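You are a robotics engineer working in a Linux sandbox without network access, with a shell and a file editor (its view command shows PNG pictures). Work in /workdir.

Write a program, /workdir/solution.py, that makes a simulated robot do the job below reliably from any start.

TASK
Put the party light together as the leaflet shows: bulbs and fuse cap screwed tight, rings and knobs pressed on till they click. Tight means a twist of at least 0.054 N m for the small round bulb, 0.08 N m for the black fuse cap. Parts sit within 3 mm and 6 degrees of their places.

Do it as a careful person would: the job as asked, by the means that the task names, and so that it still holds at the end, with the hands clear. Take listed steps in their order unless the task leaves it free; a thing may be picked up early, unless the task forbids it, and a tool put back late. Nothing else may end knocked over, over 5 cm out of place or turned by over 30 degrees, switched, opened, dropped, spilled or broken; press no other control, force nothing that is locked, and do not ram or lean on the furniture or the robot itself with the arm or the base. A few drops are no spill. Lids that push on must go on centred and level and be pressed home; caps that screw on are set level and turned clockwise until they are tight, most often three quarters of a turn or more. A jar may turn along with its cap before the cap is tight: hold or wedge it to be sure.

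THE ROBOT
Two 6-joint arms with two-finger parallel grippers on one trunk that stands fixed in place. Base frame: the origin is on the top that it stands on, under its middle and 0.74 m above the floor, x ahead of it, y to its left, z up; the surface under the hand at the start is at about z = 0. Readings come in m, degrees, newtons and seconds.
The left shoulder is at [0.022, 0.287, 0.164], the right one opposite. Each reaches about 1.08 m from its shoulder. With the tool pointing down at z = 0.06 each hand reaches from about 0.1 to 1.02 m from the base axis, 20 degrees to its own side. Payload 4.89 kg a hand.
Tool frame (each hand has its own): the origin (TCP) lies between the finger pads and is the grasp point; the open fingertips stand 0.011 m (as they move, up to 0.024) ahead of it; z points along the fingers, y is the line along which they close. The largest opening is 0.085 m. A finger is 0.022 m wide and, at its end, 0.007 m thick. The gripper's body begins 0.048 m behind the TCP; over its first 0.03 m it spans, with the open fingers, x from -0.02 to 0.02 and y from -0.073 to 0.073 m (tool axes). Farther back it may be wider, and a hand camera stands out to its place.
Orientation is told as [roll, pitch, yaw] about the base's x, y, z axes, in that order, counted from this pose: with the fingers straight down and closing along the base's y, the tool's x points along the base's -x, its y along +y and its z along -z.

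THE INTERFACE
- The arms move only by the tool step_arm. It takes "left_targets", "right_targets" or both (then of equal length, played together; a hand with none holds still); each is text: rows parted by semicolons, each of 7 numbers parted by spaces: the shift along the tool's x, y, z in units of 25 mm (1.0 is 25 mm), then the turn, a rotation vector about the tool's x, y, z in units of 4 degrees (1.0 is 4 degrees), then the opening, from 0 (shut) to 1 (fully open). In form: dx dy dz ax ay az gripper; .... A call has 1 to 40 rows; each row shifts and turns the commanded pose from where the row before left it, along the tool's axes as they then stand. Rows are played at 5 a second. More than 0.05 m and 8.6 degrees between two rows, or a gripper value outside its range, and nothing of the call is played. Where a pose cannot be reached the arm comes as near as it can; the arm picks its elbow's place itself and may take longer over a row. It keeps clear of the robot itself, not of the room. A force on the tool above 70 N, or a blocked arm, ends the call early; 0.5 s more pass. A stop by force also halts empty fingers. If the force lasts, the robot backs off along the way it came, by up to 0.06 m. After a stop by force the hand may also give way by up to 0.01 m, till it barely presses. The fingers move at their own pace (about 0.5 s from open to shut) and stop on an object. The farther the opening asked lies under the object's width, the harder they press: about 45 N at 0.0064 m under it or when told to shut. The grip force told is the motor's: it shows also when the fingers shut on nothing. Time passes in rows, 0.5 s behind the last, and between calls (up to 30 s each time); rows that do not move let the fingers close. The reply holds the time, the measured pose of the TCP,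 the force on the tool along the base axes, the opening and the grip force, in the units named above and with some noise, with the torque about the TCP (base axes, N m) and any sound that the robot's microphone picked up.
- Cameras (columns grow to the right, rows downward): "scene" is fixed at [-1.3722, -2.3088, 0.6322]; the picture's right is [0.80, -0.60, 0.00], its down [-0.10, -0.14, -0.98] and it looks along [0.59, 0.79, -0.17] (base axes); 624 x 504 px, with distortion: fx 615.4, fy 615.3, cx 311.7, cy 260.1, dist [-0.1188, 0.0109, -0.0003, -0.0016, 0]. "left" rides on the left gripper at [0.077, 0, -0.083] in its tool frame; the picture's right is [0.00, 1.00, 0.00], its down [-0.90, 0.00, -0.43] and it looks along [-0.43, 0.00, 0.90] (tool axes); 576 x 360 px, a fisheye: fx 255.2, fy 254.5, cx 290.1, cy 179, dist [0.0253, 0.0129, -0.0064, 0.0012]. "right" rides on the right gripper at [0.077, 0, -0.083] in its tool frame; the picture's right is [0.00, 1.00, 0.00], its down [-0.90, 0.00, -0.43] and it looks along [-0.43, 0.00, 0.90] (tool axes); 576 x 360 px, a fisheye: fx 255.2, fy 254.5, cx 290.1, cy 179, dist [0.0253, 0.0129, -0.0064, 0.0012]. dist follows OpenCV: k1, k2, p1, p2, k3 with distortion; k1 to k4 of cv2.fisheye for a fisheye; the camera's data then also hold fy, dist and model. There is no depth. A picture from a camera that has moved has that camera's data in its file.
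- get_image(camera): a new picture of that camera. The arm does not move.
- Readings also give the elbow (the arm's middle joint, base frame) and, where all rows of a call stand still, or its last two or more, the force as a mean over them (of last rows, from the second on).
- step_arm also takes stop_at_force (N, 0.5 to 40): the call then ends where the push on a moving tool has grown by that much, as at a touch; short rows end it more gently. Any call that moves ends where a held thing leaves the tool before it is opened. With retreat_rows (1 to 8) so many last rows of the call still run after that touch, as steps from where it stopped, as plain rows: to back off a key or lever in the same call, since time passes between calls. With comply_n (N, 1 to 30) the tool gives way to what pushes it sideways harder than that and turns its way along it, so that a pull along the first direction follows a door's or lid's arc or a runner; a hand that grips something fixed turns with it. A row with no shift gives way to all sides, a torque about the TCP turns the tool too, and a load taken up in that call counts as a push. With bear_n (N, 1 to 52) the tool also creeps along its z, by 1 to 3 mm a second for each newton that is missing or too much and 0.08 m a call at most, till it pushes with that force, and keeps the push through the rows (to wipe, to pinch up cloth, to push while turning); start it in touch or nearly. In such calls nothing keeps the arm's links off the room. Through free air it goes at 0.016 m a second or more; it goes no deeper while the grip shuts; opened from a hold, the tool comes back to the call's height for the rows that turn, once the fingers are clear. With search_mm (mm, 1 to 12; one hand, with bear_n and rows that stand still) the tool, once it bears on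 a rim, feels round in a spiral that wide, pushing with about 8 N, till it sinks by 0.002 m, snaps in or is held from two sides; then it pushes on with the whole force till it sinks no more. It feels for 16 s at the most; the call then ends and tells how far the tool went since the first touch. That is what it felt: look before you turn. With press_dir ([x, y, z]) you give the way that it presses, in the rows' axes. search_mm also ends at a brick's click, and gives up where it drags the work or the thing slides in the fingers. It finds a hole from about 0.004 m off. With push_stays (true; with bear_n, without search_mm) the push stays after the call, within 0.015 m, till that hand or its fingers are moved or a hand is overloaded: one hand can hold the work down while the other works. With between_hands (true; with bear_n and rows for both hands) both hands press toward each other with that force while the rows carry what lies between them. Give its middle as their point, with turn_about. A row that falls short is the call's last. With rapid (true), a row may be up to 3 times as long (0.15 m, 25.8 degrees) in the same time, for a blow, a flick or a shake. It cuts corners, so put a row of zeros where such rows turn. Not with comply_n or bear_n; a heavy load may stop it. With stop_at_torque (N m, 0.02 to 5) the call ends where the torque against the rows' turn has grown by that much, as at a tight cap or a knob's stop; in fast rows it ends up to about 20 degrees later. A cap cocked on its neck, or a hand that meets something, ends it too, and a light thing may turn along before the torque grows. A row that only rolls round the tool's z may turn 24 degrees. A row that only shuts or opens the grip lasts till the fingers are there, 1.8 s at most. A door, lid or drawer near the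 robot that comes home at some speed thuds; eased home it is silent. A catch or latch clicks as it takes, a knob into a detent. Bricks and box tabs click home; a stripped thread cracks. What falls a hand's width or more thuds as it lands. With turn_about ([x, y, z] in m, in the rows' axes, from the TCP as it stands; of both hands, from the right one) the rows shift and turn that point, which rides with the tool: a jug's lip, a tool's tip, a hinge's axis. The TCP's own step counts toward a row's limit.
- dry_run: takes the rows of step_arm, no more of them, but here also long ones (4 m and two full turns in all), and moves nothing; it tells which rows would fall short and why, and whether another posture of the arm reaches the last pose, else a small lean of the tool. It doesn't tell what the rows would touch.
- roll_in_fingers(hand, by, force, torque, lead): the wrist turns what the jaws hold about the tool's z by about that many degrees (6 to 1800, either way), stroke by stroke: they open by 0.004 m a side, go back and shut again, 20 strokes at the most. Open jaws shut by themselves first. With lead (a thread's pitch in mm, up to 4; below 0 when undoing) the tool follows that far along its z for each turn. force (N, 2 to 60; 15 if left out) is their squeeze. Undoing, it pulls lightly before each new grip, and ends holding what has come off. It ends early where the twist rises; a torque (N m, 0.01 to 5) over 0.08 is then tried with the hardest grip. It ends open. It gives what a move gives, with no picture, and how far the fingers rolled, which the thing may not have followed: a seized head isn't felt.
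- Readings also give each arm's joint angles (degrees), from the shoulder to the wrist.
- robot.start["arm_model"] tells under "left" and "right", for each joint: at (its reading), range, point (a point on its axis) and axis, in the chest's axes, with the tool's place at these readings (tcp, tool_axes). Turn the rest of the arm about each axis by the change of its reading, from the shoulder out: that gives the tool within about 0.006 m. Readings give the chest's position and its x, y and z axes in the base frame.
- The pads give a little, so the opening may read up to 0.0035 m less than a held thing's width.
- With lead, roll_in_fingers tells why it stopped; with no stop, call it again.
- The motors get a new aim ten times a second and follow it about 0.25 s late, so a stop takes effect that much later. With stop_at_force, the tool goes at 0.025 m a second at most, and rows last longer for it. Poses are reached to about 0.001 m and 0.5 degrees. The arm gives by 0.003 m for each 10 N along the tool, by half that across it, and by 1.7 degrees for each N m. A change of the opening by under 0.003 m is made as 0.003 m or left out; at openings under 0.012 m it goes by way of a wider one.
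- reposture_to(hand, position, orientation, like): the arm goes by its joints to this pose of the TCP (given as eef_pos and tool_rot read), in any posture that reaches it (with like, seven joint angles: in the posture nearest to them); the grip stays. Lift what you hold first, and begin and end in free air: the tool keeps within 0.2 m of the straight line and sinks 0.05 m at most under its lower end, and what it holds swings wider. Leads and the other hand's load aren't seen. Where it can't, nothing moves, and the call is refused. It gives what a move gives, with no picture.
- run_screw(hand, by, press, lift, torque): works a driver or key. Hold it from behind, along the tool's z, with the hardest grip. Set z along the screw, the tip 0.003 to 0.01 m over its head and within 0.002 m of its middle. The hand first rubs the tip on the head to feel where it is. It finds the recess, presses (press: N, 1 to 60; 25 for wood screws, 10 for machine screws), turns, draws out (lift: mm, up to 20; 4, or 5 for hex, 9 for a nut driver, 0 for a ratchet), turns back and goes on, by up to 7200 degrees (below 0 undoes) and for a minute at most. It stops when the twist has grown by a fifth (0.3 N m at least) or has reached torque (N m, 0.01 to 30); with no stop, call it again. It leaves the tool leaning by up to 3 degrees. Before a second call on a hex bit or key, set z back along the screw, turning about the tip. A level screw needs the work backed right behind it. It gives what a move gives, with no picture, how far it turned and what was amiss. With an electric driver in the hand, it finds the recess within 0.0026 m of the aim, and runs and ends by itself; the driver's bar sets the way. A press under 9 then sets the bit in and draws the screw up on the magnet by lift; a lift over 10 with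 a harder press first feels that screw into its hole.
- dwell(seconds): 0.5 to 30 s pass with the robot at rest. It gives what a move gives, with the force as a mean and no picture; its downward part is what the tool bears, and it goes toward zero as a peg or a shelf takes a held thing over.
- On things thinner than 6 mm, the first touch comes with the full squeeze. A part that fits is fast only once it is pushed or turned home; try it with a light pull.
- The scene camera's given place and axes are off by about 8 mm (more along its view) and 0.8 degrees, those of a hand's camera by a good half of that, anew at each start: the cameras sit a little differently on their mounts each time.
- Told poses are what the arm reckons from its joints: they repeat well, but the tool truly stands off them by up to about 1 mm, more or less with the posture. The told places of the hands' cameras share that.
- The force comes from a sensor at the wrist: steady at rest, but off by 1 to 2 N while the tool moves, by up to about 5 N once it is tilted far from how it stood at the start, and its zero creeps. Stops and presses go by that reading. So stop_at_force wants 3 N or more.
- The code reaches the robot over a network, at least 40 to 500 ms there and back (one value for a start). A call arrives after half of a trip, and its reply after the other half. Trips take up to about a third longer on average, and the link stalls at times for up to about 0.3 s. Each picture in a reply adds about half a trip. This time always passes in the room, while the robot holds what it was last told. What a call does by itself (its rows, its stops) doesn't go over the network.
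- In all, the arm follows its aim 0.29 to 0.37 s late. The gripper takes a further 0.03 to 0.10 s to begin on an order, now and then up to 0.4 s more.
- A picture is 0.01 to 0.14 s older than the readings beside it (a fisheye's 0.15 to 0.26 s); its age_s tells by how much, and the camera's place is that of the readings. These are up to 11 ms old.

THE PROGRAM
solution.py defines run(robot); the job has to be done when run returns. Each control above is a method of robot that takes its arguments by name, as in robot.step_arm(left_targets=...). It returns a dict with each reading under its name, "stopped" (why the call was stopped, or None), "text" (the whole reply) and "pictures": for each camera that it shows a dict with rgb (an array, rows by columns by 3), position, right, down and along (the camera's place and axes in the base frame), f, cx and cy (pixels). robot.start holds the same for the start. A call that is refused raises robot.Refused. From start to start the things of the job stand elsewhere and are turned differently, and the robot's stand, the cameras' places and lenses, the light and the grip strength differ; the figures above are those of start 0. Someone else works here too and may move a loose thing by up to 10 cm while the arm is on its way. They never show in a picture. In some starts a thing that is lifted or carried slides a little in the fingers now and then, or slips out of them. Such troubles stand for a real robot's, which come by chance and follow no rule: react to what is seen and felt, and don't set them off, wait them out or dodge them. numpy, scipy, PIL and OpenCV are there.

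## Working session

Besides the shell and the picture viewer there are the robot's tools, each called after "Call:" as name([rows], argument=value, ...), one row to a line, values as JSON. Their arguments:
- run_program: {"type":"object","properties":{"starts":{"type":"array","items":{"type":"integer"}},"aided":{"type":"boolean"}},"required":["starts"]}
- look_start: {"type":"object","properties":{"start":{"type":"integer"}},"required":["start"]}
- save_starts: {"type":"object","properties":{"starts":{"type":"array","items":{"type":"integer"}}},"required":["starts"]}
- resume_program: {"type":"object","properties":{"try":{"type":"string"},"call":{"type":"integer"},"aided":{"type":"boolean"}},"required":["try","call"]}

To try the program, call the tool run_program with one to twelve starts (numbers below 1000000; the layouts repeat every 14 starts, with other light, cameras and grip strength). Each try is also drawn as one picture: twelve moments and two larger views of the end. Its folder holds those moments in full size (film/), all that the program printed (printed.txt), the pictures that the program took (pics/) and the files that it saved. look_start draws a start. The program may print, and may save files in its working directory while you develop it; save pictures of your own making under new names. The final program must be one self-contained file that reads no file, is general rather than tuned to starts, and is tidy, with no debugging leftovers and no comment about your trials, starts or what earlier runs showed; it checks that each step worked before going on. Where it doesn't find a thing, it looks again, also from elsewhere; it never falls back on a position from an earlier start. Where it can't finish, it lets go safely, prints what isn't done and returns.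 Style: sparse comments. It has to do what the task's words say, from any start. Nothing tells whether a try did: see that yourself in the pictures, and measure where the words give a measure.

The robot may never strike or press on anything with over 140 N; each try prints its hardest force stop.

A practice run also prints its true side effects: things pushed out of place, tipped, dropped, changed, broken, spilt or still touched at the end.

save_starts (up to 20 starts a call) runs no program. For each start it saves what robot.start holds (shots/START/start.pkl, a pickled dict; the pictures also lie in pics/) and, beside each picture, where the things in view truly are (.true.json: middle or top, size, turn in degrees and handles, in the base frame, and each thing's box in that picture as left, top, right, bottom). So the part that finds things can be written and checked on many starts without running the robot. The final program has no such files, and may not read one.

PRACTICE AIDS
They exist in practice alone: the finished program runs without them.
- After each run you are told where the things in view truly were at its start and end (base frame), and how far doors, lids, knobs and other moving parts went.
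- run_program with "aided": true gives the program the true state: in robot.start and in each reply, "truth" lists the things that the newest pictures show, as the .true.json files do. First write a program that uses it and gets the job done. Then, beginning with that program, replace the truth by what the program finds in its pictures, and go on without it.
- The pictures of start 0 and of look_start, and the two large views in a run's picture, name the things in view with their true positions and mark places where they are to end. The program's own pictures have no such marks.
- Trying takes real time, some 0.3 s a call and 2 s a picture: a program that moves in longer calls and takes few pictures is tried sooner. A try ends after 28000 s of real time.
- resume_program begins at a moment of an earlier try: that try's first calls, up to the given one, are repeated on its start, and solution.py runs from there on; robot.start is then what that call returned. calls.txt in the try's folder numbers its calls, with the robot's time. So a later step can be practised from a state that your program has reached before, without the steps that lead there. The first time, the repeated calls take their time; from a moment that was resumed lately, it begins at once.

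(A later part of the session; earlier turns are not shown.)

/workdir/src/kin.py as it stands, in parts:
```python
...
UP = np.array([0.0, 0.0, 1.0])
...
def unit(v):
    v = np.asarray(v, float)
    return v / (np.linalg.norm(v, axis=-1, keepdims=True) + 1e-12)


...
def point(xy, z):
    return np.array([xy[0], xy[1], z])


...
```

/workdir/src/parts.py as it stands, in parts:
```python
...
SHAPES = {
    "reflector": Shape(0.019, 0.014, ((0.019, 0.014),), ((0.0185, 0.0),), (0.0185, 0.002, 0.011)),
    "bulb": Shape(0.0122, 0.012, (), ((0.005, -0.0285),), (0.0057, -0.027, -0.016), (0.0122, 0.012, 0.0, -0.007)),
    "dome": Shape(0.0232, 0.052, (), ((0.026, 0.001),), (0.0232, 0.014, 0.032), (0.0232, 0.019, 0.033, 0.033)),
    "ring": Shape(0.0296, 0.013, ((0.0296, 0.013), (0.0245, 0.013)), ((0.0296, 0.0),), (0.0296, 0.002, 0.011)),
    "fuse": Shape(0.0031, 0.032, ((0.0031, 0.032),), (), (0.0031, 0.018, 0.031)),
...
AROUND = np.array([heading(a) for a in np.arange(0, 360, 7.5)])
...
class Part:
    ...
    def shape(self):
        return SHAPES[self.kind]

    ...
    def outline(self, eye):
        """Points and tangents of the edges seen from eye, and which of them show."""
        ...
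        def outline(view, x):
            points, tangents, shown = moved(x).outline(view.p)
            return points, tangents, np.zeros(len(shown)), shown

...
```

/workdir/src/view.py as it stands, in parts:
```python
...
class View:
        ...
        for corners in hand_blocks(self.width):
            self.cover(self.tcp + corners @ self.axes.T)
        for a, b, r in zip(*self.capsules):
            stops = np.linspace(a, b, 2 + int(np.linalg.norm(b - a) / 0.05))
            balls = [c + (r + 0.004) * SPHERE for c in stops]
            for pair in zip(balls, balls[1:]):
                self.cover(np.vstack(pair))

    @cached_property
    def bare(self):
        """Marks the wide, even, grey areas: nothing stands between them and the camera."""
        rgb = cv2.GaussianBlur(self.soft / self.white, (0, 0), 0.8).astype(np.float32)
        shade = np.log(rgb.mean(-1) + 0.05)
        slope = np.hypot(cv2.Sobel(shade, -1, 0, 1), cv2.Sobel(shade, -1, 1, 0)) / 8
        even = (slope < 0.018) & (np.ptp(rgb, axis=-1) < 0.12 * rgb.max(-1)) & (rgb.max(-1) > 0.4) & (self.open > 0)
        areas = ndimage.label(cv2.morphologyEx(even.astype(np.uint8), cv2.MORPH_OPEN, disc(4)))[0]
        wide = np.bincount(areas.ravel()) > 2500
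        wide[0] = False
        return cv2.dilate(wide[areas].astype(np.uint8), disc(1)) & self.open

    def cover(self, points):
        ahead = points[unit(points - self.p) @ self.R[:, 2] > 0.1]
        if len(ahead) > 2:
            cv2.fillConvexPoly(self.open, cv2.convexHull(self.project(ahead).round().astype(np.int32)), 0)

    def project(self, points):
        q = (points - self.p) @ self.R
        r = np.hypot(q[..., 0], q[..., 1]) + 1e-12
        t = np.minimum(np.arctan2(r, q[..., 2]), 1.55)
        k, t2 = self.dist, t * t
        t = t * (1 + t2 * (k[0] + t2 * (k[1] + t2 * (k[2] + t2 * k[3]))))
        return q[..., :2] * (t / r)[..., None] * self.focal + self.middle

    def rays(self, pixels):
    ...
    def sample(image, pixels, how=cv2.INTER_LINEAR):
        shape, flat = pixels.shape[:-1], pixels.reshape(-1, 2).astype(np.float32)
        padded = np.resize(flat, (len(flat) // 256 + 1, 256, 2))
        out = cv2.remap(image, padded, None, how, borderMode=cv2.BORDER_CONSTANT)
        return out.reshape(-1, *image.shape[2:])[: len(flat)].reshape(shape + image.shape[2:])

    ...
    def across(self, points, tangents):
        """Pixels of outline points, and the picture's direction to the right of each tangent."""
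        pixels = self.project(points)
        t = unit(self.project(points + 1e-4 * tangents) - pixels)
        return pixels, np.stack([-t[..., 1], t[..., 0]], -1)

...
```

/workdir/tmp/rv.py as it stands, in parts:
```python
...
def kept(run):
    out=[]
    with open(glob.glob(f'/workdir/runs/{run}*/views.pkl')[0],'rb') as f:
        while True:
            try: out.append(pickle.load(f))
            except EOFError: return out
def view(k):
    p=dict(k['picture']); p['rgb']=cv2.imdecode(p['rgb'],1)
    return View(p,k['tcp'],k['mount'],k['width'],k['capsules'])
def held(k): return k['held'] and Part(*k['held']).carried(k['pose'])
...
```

```bash
cd /workdir && python3 - <<'E'
s=open('/workdir/src/view.py').read()
s=s.replace('''    def cover(self, points):''','''    @cached_property
    def grain(self):
        """The picture's edges, thinned and smoothed, with their direction as a doubled angle."""
        shade = np.log(self.soft + 12)
        square = ((cv2.Sobel(shade, -1, 1, 0) + 1j * cv2.Sobel(shade, -1, 0, 1)) ** 2).mean(-1) / 64
        size, angle = np.sqrt(np.abs(square)).astype(np.float32), np.angle(square) / 2
        pixels, step = np.indices(size.shape)[::-1].transpose(1, 2, 0), np.dstack([np.cos(angle), np.sin(angle)])
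        ridge = size >= np.maximum(self.sample(size, pixels + step), self.sample(size, pixels - step))
        weight = 2.5 * ridge * self.open * size**2 / (size**2 + 0.012**2)
        return cv2.GaussianBlur(np.dstack([weight * np.cos(2 * angle), weight * np.sin(2 * angle)]).astype(np.float32), (0, 0), 1.0)

    def support(self, points, tangents, shifts):
        """How well the picture's edges bear out each outline point, for each shift of the outline."""
        x, y = self.across(points, tangents)[1].T
        grain = self.sample(self.grain, self.project(points + shifts[:, None]))
        return grain[..., 0] * (x * x - y * y) + grain[..., 1] * 2 * x * y

    def cover(self, points):''')
open('/workdir/src/view.py','w').write(s)
E
cat > tmp/data.py <<'E'
from rv import *
NAMES = dict(reflector='reflector', bulb='bulb', dome='lamp dome', ring='dome ring', fuse='cartridge fuse', cap='fuse cap', knob='knob')
def truth_of(k,kind):
    tr=k.get('truth') or []
    if isinstance(tr,dict): tr=tr.get('things',[])
    return [t for t in tr if NAMES[kind] in t['name']]
def runs(pat='022'): return [d.split('/')[-1] for d in sorted(glob.glob(f'/workdir/runs/{pat}*'))]
def takes(pat='022'):
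    """(run, glance, confirm, gripped or None, part as gripped)"""
    for r in runs(pat):
        K=kept(r)
        for i,k in enumerate(K):
            if k['stage']=='gripped' and K[i-1]['stage']=='confirm': yield r,K[i-2],K[i-1],k,held(k)
E
cat > tmp/t5.py <<'E'
from data import *
import matplotlib; matplotlib.use('Agg'); import matplotlib.pyplot as plt
acc={}
rs=np.arange(0.002,0.032,0.0004); 
for r,a,b,g,p in takes():
    if p.kind in('bulb','fuse') or p.R[2,2]<0.99: continue
    t=truth_of(b,p.kind)
    if t and min(np.linalg.norm(np.array(x['centre'][:2])-p.p[:2]) for x in t)>0.0015 and p.kind not in('knob','cap'): continue
    zs=np.linspace(-0.002,p.shape.top+0.002,40); p=replace(p,p=point(p.p,0))
    for k in (a,b):
        v=view(k); side=AROUND@unit((v.p-p.p)*[1,1,0]); along=np.cross(UP,AROUND)
        S=np.array([v.support(p.p+q*AROUND,along,np.outer(zs,UP)) for q in rs])
        acc.setdefault(p.kind,[]).append([S[...,side>0.3].mean(-1),S[...,side<-0.3].mean(-1),S.mean(-1)])
fig,ax=plt.subplots(len(acc),3,figsize=(11,2*len(acc)))
for row,(kind,A) in zip(ax,acc.items()):
    for x,M,n in zip(row,np.mean(A,0),('near','far','all')):
        x.imshow(M.T,origin='lower',extent=[rs[0]*1e3,rs[-1]*1e3,-2,SHAPES[kind].top*1e3+2],aspect='auto',vmin=0,vmax=.8); x.set_title(f'{kind} {n} {len(A)}',fontsize=8,pad=1); x.tick_params(labelsize=7)
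        if n=='all':
            pk=(M==ndimage.maximum_filter(M,(5,9)))&(M>0.25); zs=np.linspace(-0.002,SHAPES[kind].top+0.002,40)
            print(kind,[(round(rs[i]*1e3,1),round(zs[j]*1e3,1),round(M[i,j],2)) for i,j in zip(*np.nonzero(pk))])
plt.tight_layout(pad=.3); plt.savefig('m1.png',dpi=85)
E
cd tmp && python3 t5.py | sed 's/np.float[0-9]*//g'
```

```text
Traceback (most recent call last):
  File "/workdir/tmp/t5.py", line 2, in <module>
    import matplotlib; matplotlib.use('Agg'); import matplotlib.pyplot as plt
    ^^^^^^^^^^^^^^^^^
ModuleNotFoundError: No module named 'matplotlib'
```

View /workdir/tmp/m1.png

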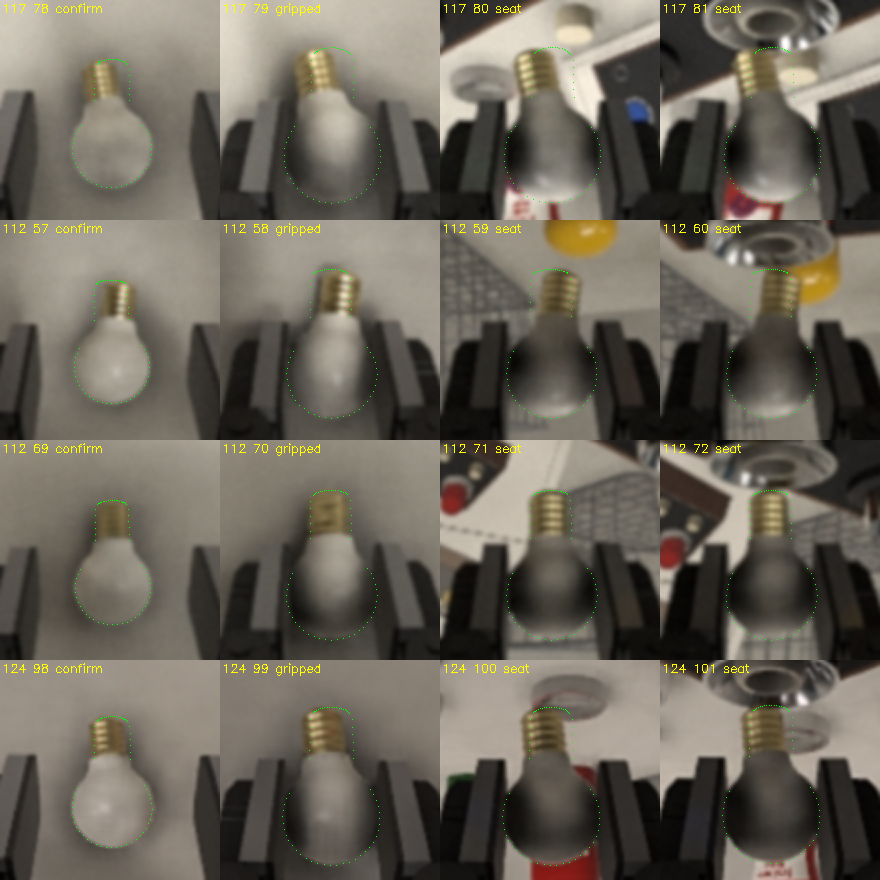

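```bash
cd /workdir && ls && wc -l src/* && cat src/build.sh && cat src/kin.py src/view.py
```

```text
pics
runs
shots
solution.py
src
start0
tmp
   38 src/aid.py
  170 src/arm.py
   91 src/arm0.py
    5 src/build.sh
  116 src/case.py
   38 src/dbg.py
   19 src/e2.py
   22 src/e3.py
   21 src/e4.py
  166 src/find.py
  414 src/job.py
  122 src/kin.py
   34 src/lab.py
   53 src/mot0.py
  107 src/parts.py
  118 src/plan.py
   47 src/space.py
  167 src/view.py
   98 src/world.py
    9 src/x0.py
   23 src/x1.py
   12 src/x2.py
   19 src/x3.py
 1909 total
#!/bin/bash
cd /workdir/src
F="kin.py view.py case.py parts.py find.py space.py arm.py world.py plan.py job.py"
if [ "$1" = final ]; then cat $F | grep -v '#D$' > ../solution.py; else cat $F dbg.py "$@" > ../solution.py; fi
python3 -m pyflakes ../solution.py 2>/dev/null; python3 -c "import ast;ast.parse(open('/workdir/solution.py').read())"
from dataclasses import dataclass, replace
from functools import cached_property

import numpy as np
import cv2
from scipy import ndimage
from scipy.optimize import least_squares
from scipy.spatial.transform import Rotation

MM = 0.001
UP = np.array([0.0, 0.0, 1.0])
HANDS = ("left", "right")
TOOL_DOWN = np.diag([-1.0, 1.0, -1.0])
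CAMERA = np.array([0.077, 0.0, -0.083])
CAMERA_AXES = np.array([[0.0, -0.903, -0.4297], [1.0, 0.0, 0.0], [0.0, -0.4297, 0.903]])
SPHERE = np.array([[np.cos(2.4 * i) * np.sqrt(1 - z * z), np.sin(2.4 * i) * np.sqrt(1 - z * z), z]
                   for i, z in enumerate(np.linspace(-0.98, 0.98, 60))])
# The trunk's mast as capsules: ends, ends, radii.
MAST = (np.array([[0.0, 0.0, 0.0], [0.01, 0.0, 0.085], [0.012, 0.0, 0.1]]),
        np.array([[0.0, 0.0, 0.025], [-0.08, 0.0, 0.085], [-0.175, 0.0, 0.78]]),
        np.array([0.045, 0.032, 0.024]))


def unit(v):
    v = np.asarray(v, float)
    return v / (np.linalg.norm(v, axis=-1, keepdims=True) + 1e-12)


def heading(deg):
    return np.array([np.cos(np.radians(deg)), np.sin(np.radians(deg)), 0.0])


def azimuth(v):
    return np.degrees(np.arctan2(v[1], v[0]))


def turn(axis, deg):
    return cv2.Rodrigues(np.asarray(axis, float) * np.radians(deg))[0]


def tool_axes(yaw, pitch=0.0):
    """Fingers down, closing level; a positive pitch lifts the camera's side."""
    return turn(UP, yaw) @ turn([0, 1, 0], pitch) @ TOOL_DOWN


def point(xy, z):
    return np.array([xy[0], xy[1], z])


def tip_reach(width):
    """How far the fingertips stand ahead of the TCP at this opening."""
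    return np.sqrt(0.0575**2 - (width / 2 - 0.0057) ** 2) - 0.033


def hand_blocks(width):
    """Convex pieces of the gripper, as corners in the tool frame."""
    y, z = width / 2, tip_reach(width)
    pieces = [(0.012, [(y - 0.0005, z), (y + 0.009, z), (y + 0.014, z - 0.04), (y - 0.0005, z - 0.04)]),
              (0.02, [(y, z - 0.038), (y + 0.014, z - 0.036), (0.03, -0.1), (0.007, -0.085)]),
              (0.014, [(y + 0.005, z - 0.036), (y + 0.029, z - 0.048), (y + 0.03, z - 0.06), (0.05, -0.1), (0.03, -0.1)])]
    blocks = [np.array([[s * half, side * a, b] for s in (-1, 1) for a, b in outline])
              for half, outline in pieces for side in (-1, 1)]
    return blocks + [np.array([[s * 0.03, a, b] for s in (-1, 1) for a in (-0.04, 0.04) for b in (-0.1, -0.064)])]


def joined(*capsules):
    return tuple(np.concatenate([c[i] for c in capsules]) for i in range(3))


class Chain:
    """Kinematics of one arm. The left arm is the mirror image of the right one."""

    SHOULDER, UPPER, FORE, SIDE, WRIST, TOOL = 0.164, 0.425, 0.392, 0.134, 0.1, 0.242

    def __init__(self, hand, model):
        self.flip = np.array([1.0, -1.0 if hand == "left" else 1.0, 1.0])
        self.base = point(model["point"][0], 0.0)

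    def chart(self, p, R):
        """Pose as (swing, reach, height, wrist pitch, wrist yaw, roll)."""
        p, x, z = (p - self.base) * self.flip, R[:, 0] * self.flip, R[:, 2] * self.flip
        w = p - self.TOOL * z
        swing = azimuth(w) - np.degrees(np.arcsin(min(self.SIDE / np.hypot(w[0], w[1]), 1.0)))
        u, v = heading(swing), heading(swing + 90)
        a = unit(np.cross(z, v))
        angles = np.degrees([np.arctan2(-a[2], a @ u), np.arccos(z @ v), np.arctan2(np.cross(-a, x) @ z, -a @ x)])
        return np.array([swing, p @ u, p[2], *angles])

    def frames(self, c):
        u, v = heading(c[0]), heading(c[0] + 90)
        pitch, yaw, roll = np.radians(c[3:])
        a = np.cos(pitch) * u - np.sin(pitch) * UP
        z = np.cos(yaw) * v - np.sin(yaw) * (np.sin(pitch) * u + np.cos(pitch) * UP)
        x = -a * np.cos(roll) - np.cross(z, a) * np.sin(roll)
        p = c[1] * u + c[2] * UP + (self.SIDE + self.TOOL * np.cos(yaw)) * v
        return u, v, a, x, z, p

    def pose(self, c):
        x, z, p = [q * self.flip for q in self.frames(c)[3:]]
        return self.base + p, np.column_stack([x, np.cross(z, x), z])

    def links(self, c):
        """Capsules (ends, ends, radii) of the arm, and whether its joints can take the pose."""
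        u, v, a, _, z, p = self.frames(c)
        w3 = p - self.TOOL * z
        w2 = w3 - self.WRIST * a
        s = self.SHOULDER * UP
        out, rise = w2 @ u, w2[2] - self.SHOULDER
        cos = (out**2 + rise**2 - self.UPPER**2 - self.FORE**2) / (2 * self.UPPER * self.FORE)
        bend = np.arccos(np.clip(cos, -1, 1))
        lean = np.arctan2(out, rise) - np.arctan2(self.FORE * np.sin(bend), self.UPPER + self.FORE * np.cos(bend))
        q = np.array([c[0], np.degrees(lean), np.degrees(bend), np.degrees(lean + bend) - c[3], c[4], c[5]])
        allowed = (q > [-165, -90, 18, -60, 25, -170]).all() and (q < [165, 107, 158, 268, 155, 170]).all()
        e = s + self.UPPER * (np.sin(lean) * u + np.cos(lean) * UP)
        w1 = w2 - 0.127 * v
        parts = [(0.02 * UP, 0.03 * UP, 0.076), (0.06 * UP, s + 0.02 * UP, 0.06), (s, s + 0.158 * v, 0.06),
                 (s + 0.138 * v, e + 0.138 * v, 0.052), (e + 0.027 * v, e + 0.147 * v, 0.057),
                 (e + 0.007 * v, w1, 0.04), (w1 - 0.02 * v, w2, 0.04), (w2 - 0.012 * a, w3 + 0.01 * a, 0.04),
                 (w3 - 0.02 * z, w3 + 0.06 * z, 0.04)]
        ends = [self.base + np.array([part[i] for part in parts]) * self.flip for i in (0, 1)]
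        return (*ends, np.array([part[2] for part in parts])), allowed



def disc(radius):
    return cv2.getStructuringElement(cv2.MORPH_ELLIPSE, (2 * radius + 1,) * 2)


class View:
    """One picture of a hand camera, with its pose corrected for the measured mount."""

    def __init__(self, picture, tcp, mount, width, capsules):
        self.soft = cv2.GaussianBlur(np.asarray(picture["rgb"], np.float32), (0, 0), 0.7)
        self.focal = np.array([picture["f"], picture["fy"]])
        self.middle = np.array([picture["cx"], picture["cy"]])
        self.dist = picture["dist"]
        u, _, v = np.linalg.svd(np.column_stack([picture["right"], picture["down"], picture["along"]]))
        self.tcp, self.axes = tcp, u @ v @ CAMERA_AXES.T
        self.width, self.capsules = width, capsules
        self.remount(mount)
        self.mask()
        pixels = self.soft[::4, ::4][self.open[::4, ::4] > 0]
        self.white = np.median(pixels[pixels.sum(1) >= np.percentile(pixels.sum(1), 60)], 0)

    def remount(self, mount):
        self.p = self.tcp + self.axes @ (CAMERA + mount[:3])
        self.R = self.axes @ cv2.Rodrigues(mount[3:])[0] @ CAMERA_AXES

    def mask(self):
        """Marks the pixels that the robot itself doesn't cover."""
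        rows, columns = np.indices(self.soft.shape[:2])
        self.open = (np.hypot(columns - self.middle[0], rows - self.middle[1]) < 1.09 * self.focal[0]).astype(np.uint8)
        self.open[[0, -1]] = self.open[:, [0, -1]] = 0
        for corners in hand_blocks(self.width):
            self.cover(self.tcp + corners @ self.axes.T)
        for a, b, r in zip(*self.capsules):
            stops = np.linspace(a, b, 2 + int(np.linalg.norm(b - a) / 0.05))
            balls = [c + (r + 0.004) * SPHERE for c in stops]
            for pair in zip(balls, balls[1:]):
                self.cover(np.vstack(pair))

    @cached_property
    def bare(self):
        """Marks the wide, even, grey areas: nothing stands between them and the camera."""
        rgb = cv2.GaussianBlur(self.soft / self.white, (0, 0), 0.8).astype(np.float32)
        shade = np.log(rgb.mean(-1) + 0.05)
        slope = np.hypot(cv2.Sobel(shade, -1, 0, 1), cv2.Sobel(shade, -1, 1, 0)) / 8
        even = (slope < 0.018) & (np.ptp(rgb, axis=-1) < 0.12 * rgb.max(-1)) & (rgb.max(-1) > 0.4) & (self.open > 0)
        areas = ndimage.label(cv2.morphologyEx(even.astype(np.uint8), cv2.MORPH_OPEN, disc(4)))[0]
        wide = np.bincount(areas.ravel()) > 2500
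        wide[0] = False
        return cv2.dilate(wide[areas].astype(np.uint8), disc(1)) & self.open

    @cached_property
    def grain(self):
        """The picture's edges, thinned and smoothed, with their direction as a doubled angle."""
        shade = np.log(self.soft + 12)
        square = ((cv2.Sobel(shade, -1, 1, 0) + 1j * cv2.Sobel(shade, -1, 0, 1)) ** 2).mean(-1) / 64
        size, angle = np.sqrt(np.abs(square)).astype(np.float32), np.angle(square) / 2
        pixels, step = np.indices(size.shape)[::-1].transpose(1, 2, 0), np.dstack([np.cos(angle), np.sin(angle)])
        ridge = size >= np.maximum(self.sample(size, pixels + step), self.sample(size, pixels - step))
        weight = 2.5 * ridge * self.open * size**2 / (size**2 + 0.012**2)
        return cv2.GaussianBlur(np.dstack([weight * np.cos(2 * angle), weight * np.sin(2 * angle)]).astype(np.float32), (0, 0), 1.0)

    def support(self, points, tangents, shifts):
        """How well the picture's edges bear out each outline point, for each shift of the outline."""
        x, y = self.across(points, tangents)[1].T
        grain = self.sample(self.grain, self.project(points + shifts[:, None]))
        return grain[..., 0] * (x * x - y * y) + grain[..., 1] * 2 * x * y

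    def cover(self, points):
        ahead = points[unit(points - self.p) @ self.R[:, 2] > 0.1]
        if len(ahead) > 2:
            cv2.fillConvexPoly(self.open, cv2.convexHull(self.project(ahead).round().astype(np.int32)), 0)

    def project(self, points):
        q = (points - self.p) @ self.R
        r = np.hypot(q[..., 0], q[..., 1]) + 1e-12
        t = np.minimum(np.arctan2(r, q[..., 2]), 1.55)
        k, t2 = self.dist, t * t
        t = t * (1 + t2 * (k[0] + t2 * (k[1] + t2 * (k[2] + t2 * k[3]))))
        return q[..., :2] * (t / r)[..., None] * self.focal + self.middle

    def rays(self, pixels):
        m = (pixels - self.middle) / self.focal
        bent = np.linalg.norm(m, axis=-1) + 1e-12
        t, k = bent, self.dist
        for _ in range(8):
            t2 = t * t
            t = bent / (1 + t2 * (k[0] + t2 * (k[1] + t2 * (k[2] + t2 * k[3]))))
        return np.concatenate([m * (np.sin(t) / bent)[..., None], np.cos(t)[..., None]], -1) @ self.R.T

    def at_height(self, pixels, z):
        r = self.rays(np.asarray(pixels, float))
        return self.p + r * ((z - self.p[2]) / np.minimum(r[..., 2], -1e-3))[..., None]

    @staticmethod
    def sample(image, pixels, how=cv2.INTER_LINEAR):
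        shape, flat = pixels.shape[:-1], pixels.reshape(-1, 2).astype(np.float32)
        padded = np.resize(flat, (len(flat) // 256 + 1, 256, 2))
        out = cv2.remap(image, padded, None, how, borderMode=cv2.BORDER_CONSTANT)
        return out.reshape(-1, *image.shape[2:])[: len(flat)].reshape(shape + image.shape[2:])

    def sees(self, points):
        return self.sample(self.open, self.project(points), cv2.INTER_NEAREST) > 0

    def colours(self, pixels):
        """White-balanced colours; NaN where the robot is in the way."""
        seen = self.sample(self.open, pixels, cv2.INTER_NEAREST) > 0
        return np.where(seen[..., None], self.sample(self.soft, pixels) / self.white, np.nan).astype(np.float32)

    def plan_view(self, grid, image=None):
        """The picture laid on a grid of points, and how sharp it is there (0 where hidden)."""
        pixels = self.project(grid).astype(np.float32)
        sight = self.p - grid
        span = np.linalg.norm(sight, axis=-1)
        sharp = (sight[..., 2] / span) ** 2 * np.minimum(0.3 / span, 1.5)
        sharp *= cv2.remap(self.open, pixels, None, cv2.INTER_NEAREST)
        return cv2.remap(self.soft if image is None else image, pixels, None, cv2.INTER_LINEAR), sharp.astype(np.float32)

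    def across(self, points, tangents):
        """Pixels of outline points, and the picture's direction to the right of each tangent."""
        pixels = self.project(points)
        t = unit(self.project(points + 1e-4 * tangents) - pixels)
        return pixels, np.stack([-t[..., 1], t[..., 0]], -1)

    def find_edges(self, points, tangents, signs, reach):
        """The colour step next to each outline point: its pixel, normal and weight."""
        pixels, normals = self.across(points, tangents)
        steps = np.arange(-reach - 1.0, reach + 1.01, 0.5)
        line = pixels[:, None] + steps[None, :, None] * normals[:, None]
        colour = self.sample(self.soft, line, cv2.INTER_CUBIC)
        step = colour[:, 2:] - colour[:, :-2]
        size = np.sqrt((step**2).mean(-1))
        size *= (signs[:, None] * step.sum(-1) >= 0)
        peak = (size[:, 1:-1] >= size[:, :-2]) & (size[:, 1:-1] > size[:, 2:])
        near = np.exp(-0.5 * (steps[2:-2] / (0.7 * reach)) ** 2)
        i = np.argmax(np.sqrt(size[:, 1:-1]) * peak * near, 1) + 1
        n = np.arange(len(i))
        a, b, c = size[n, i - 1], size[n, i], size[n, i + 1]
        shift = steps[i + 1] + 0.25 * np.clip((a - c) / np.minimum(a - 2 * b + c, -1e-6), -1, 1)
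        seen = self.sample(self.open, line[:, [0, -1]], cv2.INTER_NEAREST).all(1)
        pixels, along = pixels + shift[:, None] * normals, 0.5 * normals[:, ::-1] * [1, -1]
        askew = ((self.sample(self.soft, pixels + along) - self.sample(self.soft, pixels - along)) ** 2).mean(-1)
        weight = np.clip((b - 1.0) / 5.0, 0, 1) * np.exp(-2 * askew / (b * b + 1e-6)) * peak[n, i - 1] * seen
        return pixels, normals, weight


def fit_outline(views, outline, start, reaches, prior=None):
    """Fits the parameters of outline(view, x) to the pictures' edges; gives them and the share that agrees."""
    x = np.array(start, float)
    for reach in reaches:
        found = []
        for view in views:
            points, tangents, signs, shown = outline(view, x)
            pixels, normals, weight = view.find_edges(points, tangents, signs, reach)
            found.append((pixels, normals, weight * shown, shown & view.sees(points)))

        def misses(x):
            return [((v.project(outline(v, x)[0]) - f[0]) * f[1]).sum(1) for v, f in zip(views, found)]

        def residuals(x):
            held = (x - start) / prior if prior is not None else []
            return np.concatenate([m * np.sqrt(f[2]) for m, f in zip(misses(x), found)] + [held])

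        x = least_squares(residuals, x, loss="cauchy", f_scale=0.15 * reach + 0.1, x_scale=MM, max_nfev=12).x
    agree = sum(((np.abs(m) < 0.8) * f[2] * f[3]).sum() for m, f in zip(misses(x), found))
    return x, agree / max(sum(f[3].sum() for f in found), 20)
```

```bash
cd /workdir && cat src/case.py src/parts.py
```

```text
COLOURS = ("red", "yellow", "green", "blue")
HUES = {"red": 0.0, "yellow": 47.0, "green": 138.0, "blue": 220.0}
PANEL_Z = 0.058
LAMP_X = dict(zip(COLOURS, (-0.132, -0.044, 0.044, 0.132)))
LAMP_Y, BAR_Y = 0.028, -0.0105
SHAFTS = ((-0.132, -0.046), (-0.06, -0.046))
HOLDER = (0.132, -0.046)


def level_grid(low, high, cell, z):
    x, y = np.meshgrid(np.arange(low[0], high[0], cell), np.arange(low[1], high[1], cell), indexing="ij")
    return np.stack([x, y, np.full_like(x, z)], -1).astype(np.float32)


def hue_mask(rgb, colour, least=0.35, spread=24):
    hsv = cv2.cvtColor(np.asarray(rgb, np.float32) / 255, cv2.COLOR_RGB2HSV)
    return (np.abs((hsv[..., 0] - HUES[colour] + 180) % 360 - 180) < spread) & (hsv[..., 1] > least) & (hsv[..., 2] > 0.1)


def rectangle(x, y, half_x, half_y, spacing):
    """Points and anticlockwise tangents on a level rectangle, corners left out."""
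    points, tangents = [], []
    for out, reach, half in (((0, -1), half_y, half_x), ((1, 0), half_x, half_y),
                             ((0, 1), half_y, half_x), ((-1, 0), half_x, half_y)):
        out, along = np.array([*out, 0.0]), np.array([-out[1], out[0], 0.0])
        for t in np.linspace(-1, 1, 2 + int(2 * half / spacing)) * (half - 0.002):
            points.append(np.array([x, y, 0.0]) + reach * out + t * along)
            tangents.append(along)
    return np.array(points), np.array(tangents)


def panel_edges():
    shapes = [rectangle(x, BAR_Y, 0.018, 0.0035, 0.003) for x in LAMP_X.values()] + [rectangle(0, 0, 0.174, 0.069, 0.012)]
    signs = [np.full(len(shape[0]), 1.0 if i == 4 else -1.0) for i, shape in enumerate(shapes)]
    return np.vstack([s[0] for s in shapes]), np.vstack([s[1] for s in shapes]), np.concatenate(signs)


PANEL_EDGES = panel_edges()


def on_case(case, x, y, z=0.0):
    """A point of the panel in the base frame; case is (x, y, z, yaw in radians) of the panel's middle."""
    return case[:3] + turn(UP, np.degrees(case[3])) @ [x, y, z]


def panel_outline(view, case):
    points, tangents, signs = PANEL_EDGES
    R = turn(UP, np.degrees(case[3]))
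    return case[:3] + points @ R.T, tangents @ R.T, signs, np.ones(len(signs), bool)


def colour_bars(view):
    """The coloured marks of the panel that this picture shows: (colour, pixel)."""
    cell = 0.001
    grid = level_grid(view.p - 0.36, view.p + 0.36, cell, PANEL_Z)
    rgb, sharp = view.plan_view(grid)
    bright = rgb.max(-1)
    ground = cv2.morphologyEx(bright, cv2.MORPH_OPEN, np.ones((15, 15)))
    raised = (bright > 1.3 * ground + 8) & (sharp > 0.2)
    bars = []
    for colour in COLOURS:
        marks = (hue_mask(rgb, colour, 0.25) & raised).astype(np.uint8)
        for contour in cv2.findContours(marks, cv2.RETR_EXTERNAL, cv2.CHAIN_APPROX_SIMPLE)[0]:
            (column, row), sides, _ = cv2.minAreaRect(contour)
            if 30 < max(sides) < 45 and 3.5 < min(sides) < 12 and cv2.contourArea(contour) > 0.65 * np.prod(sides):
                bars.append((colour, view.project(grid[0, 0] + cell * np.array([row, column, 0]))))
    return bars


def find_case(views):
    """Rough pose of the case from its coloured marks, with the marks that agree; None if it isn't seen."""
    marks = [(view, colour, pixel) for view in views for colour, pixel in colour_bars(view)]
    places = np.array([view.at_height(pixel, PANEL_Z) for view, _, pixel in marks])
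    along = np.array([LAMP_X[colour] for _, colour, _ in marks])
    best = None, []
    for i, j in zip(*np.triu_indices(len(marks), 1)):
        if marks[i][0] is not marks[j][0] or along[i] == along[j]:
            continue
        step = (places[j] - places[i]) / (along[j] - along[i])
        if abs(np.linalg.norm(step) - 1) < 0.12:
            R = turn(UP, azimuth(step))
            case = np.append(places[i] - R @ [along[i], BAR_Y, 0], np.radians(azimuth(step)))
            agree = [m for m, p, x in zip(marks, places, along) if np.linalg.norm(on_case(case, x, BAR_Y) - p) < 0.035]
            if len(agree) > len(best[1]):
                best = case, agree
    return best


def calibrate(views, mount):
    """Measures how the camera sits on its hand, and the case's pose, from pictures of the panel."""
    case, marks = find_case(views)
    if case is None:
        return None
    start = np.concatenate([mount, case])
    prior = np.array([0.01] * 3 + [0.015] * 3 + [1, 1, 0.0001, 1])

    def misses(x):
        for view in views:
            view.remount(x[:6])
        off = [view.project(on_case(x[6:], LAMP_X[colour], BAR_Y)) - pixel for view, colour, pixel in marks]
        return np.concatenate(off + [(x - start) / prior])

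    def outline(view, x):
        view.remount(x[:6])
        return panel_outline(view, x[6:])

    x = least_squares(misses, start, loss="soft_l1", x_scale=MM).x
    misses(x)
    for view in views:
        view.mask()
    showing = [view for view in views if any(view is mark[0] for mark in marks)]
    x, agreement = fit_outline(showing, outline, x, (2.5, 1.5), prior)
    for view in views:
        view.remount(x[:6])
    return x[:6], x[6:], agreement



@dataclass(frozen=True)
class Shape:
    """A round part in its own frame, z along its axis: from the underside's middle, a bulb from its globe's."""

    radius: float
    top: float
    rims: tuple = ()  # circles seen from above: radius, height
    feet: tuple = ()  # circles of which the near half is seen
    wall: tuple = ()  # radius, from, to
    ball: tuple = ()  # radius, half height, middle, lowest height that shows

    @property
    def width(self):
        return 2 * self.radius


SHAPES = {
    "reflector": Shape(0.019, 0.014, ((0.019, 0.014),), ((0.0185, 0.0),), (0.0185, 0.002, 0.011)),
    "bulb": Shape(0.0122, 0.012, (), ((0.005, -0.0285),), (0.0057, -0.027, -0.016), (0.0122, 0.012, 0.0, -0.007)),
    "dome": Shape(0.0232, 0.052, (), ((0.026, 0.001),), (0.0232, 0.014, 0.032), (0.0232, 0.019, 0.033, 0.033)),
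    "ring": Shape(0.0296, 0.013, ((0.0296, 0.013), (0.0245, 0.013)), ((0.0296, 0.0),), (0.0296, 0.002, 0.011)),
    "fuse": Shape(0.0031, 0.032, ((0.0031, 0.032),), (), (0.0031, 0.018, 0.031)),
    "cap": Shape(0.0124, 0.023, ((0.0122, 0.0225),), ((0.0124, 0.0),), (0.0124, 0.002, 0.02)),
    "knob": Shape(0.0125, 0.0175, ((0.0122, 0.017),), ((0.0125, 0.0),), (0.0125, 0.002, 0.015)),
}
BULB_LEAN, FUSE_FOOT, BLOCK_TOP = 77.0, 0.005, 0.0165
AROUND = np.array([heading(a) for a in np.arange(0, 360, 7.5)])


@dataclass(eq=False)
class Part:
    kind: str
    p: np.ndarray
    R: np.ndarray
    colour: str = None
    score: float = 0.0

    @property
    def shape(self):
        return SHAPES[self.kind]

    @property
    def name(self):
        return f"{self.colour} {self.kind}" if self.colour else self.kind

    def seen_from(self, pose):
        """This part in the frame of the tool at that pose."""
        return replace(self, p=(self.p - pose[0]) @ pose[1], R=pose[1].T @ self.R)

    def carried(self, pose):
        """Where this part, given in the tool frame, is with the tool at that pose."""
        return replace(self, p=pose[0] + pose[1] @ self.p, R=pose[1] @ self.R)

    def balls(self):
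        if self.kind == "bulb":
            return np.array([[*self.p, 0.0125], [*(self.p - 0.022 * self.R[:, 2]), 0.008]])
        radius, top = self.shape.radius, self.shape.top
        return np.array([[*(self.p + z * self.R[:, 2]), radius] for z in np.linspace(min(radius, top / 2), max(top - radius, top / 2), 2)])

    def outline(self, eye):
        """Points and tangents of the edges seen from eye, and which of them show."""
        shape, c = self.shape, (eye - self.p) @ self.R
        along = np.cross(UP, AROUND)
        pieces = [(r * AROUND + z * UP, along, np.full(len(AROUND), c[2] > z)) for r, z in shape.rims]
        pieces += [(r * AROUND + z * UP, along, AROUND @ c > r + 0.02) for r, z in shape.feet]
        r, low, high = shape.wall
        off = max(np.hypot(c[0], c[1]), r)
        for side in (-1, 1):
            line = r * heading(azimuth(c) + side * np.degrees(np.arccos(r / off))) + np.outer(np.linspace(low, high, 6), UP)
            pieces.append((line, np.tile(side * UP, (6, 1)), np.full(6, off > 0.3 * abs(c[2]) + r)))
        if shape.ball:
            r, half, z, lowest = shape.ball
            size = np.array([r, r, half])
            d = (c - z * UP) / size
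            u = unit(np.cross(d, [0.0, 1.0, 0.01]))
            basis = np.array([u, np.cross(unit(d), u), unit(d)])
            limb = (np.sqrt(1 - 1 / (d @ d)) * AROUND @ basis + d / (d @ d)) * size + z * UP
            pieces.append((limb, unit(along @ basis * size), limb[:, 2] > lowest))
        points, tangents, shown = (np.concatenate(column) for column in zip(*pieces))
        return self.p + points @ self.R.T, tangents @ self.R.T, shown

    def fitted(self, views, moves, reaches, prior):
        """This part, shifted and turned along the given twists till it matches the pictures."""
        def moved(x):
            twist = x @ moves
            return replace(self, p=self.p + twist[:3], R=cv2.Rodrigues(twist[3:])[0] @ self.R)

        def outline(view, x):
            points, tangents, shown = moved(x).outline(view.p)
            return points, tangents, np.zeros(len(shown)), shown

        x, score = fit_outline(views, outline, np.zeros(len(moves)), reaches, prior)
        return replace(moved(x), score=score)

    def overlaps(self, other):
        return any(np.linalg.norm((a - b)[:2]) < 0.85 * (a[3] + b[3]) for a in self.balls() for b in other.balls())

    def on_table(self, views, reaches=(4, 2)):
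        moves = np.eye(6)[[0, 1, 5] if self.kind == "bulb" else [0, 1]]
        return self.fitted(views, moves, reaches, np.array([0.01, 0.01, 0.05][: len(moves)]))


def lying_bulb(xy, toward):
    """A bulb with its globe at xy, its thread pointing along the azimuth toward."""
    return Part("bulb", point(xy, 0.0121), turn(UP, toward + 180) @ turn([0, 1, 0], BULB_LEAN))
```

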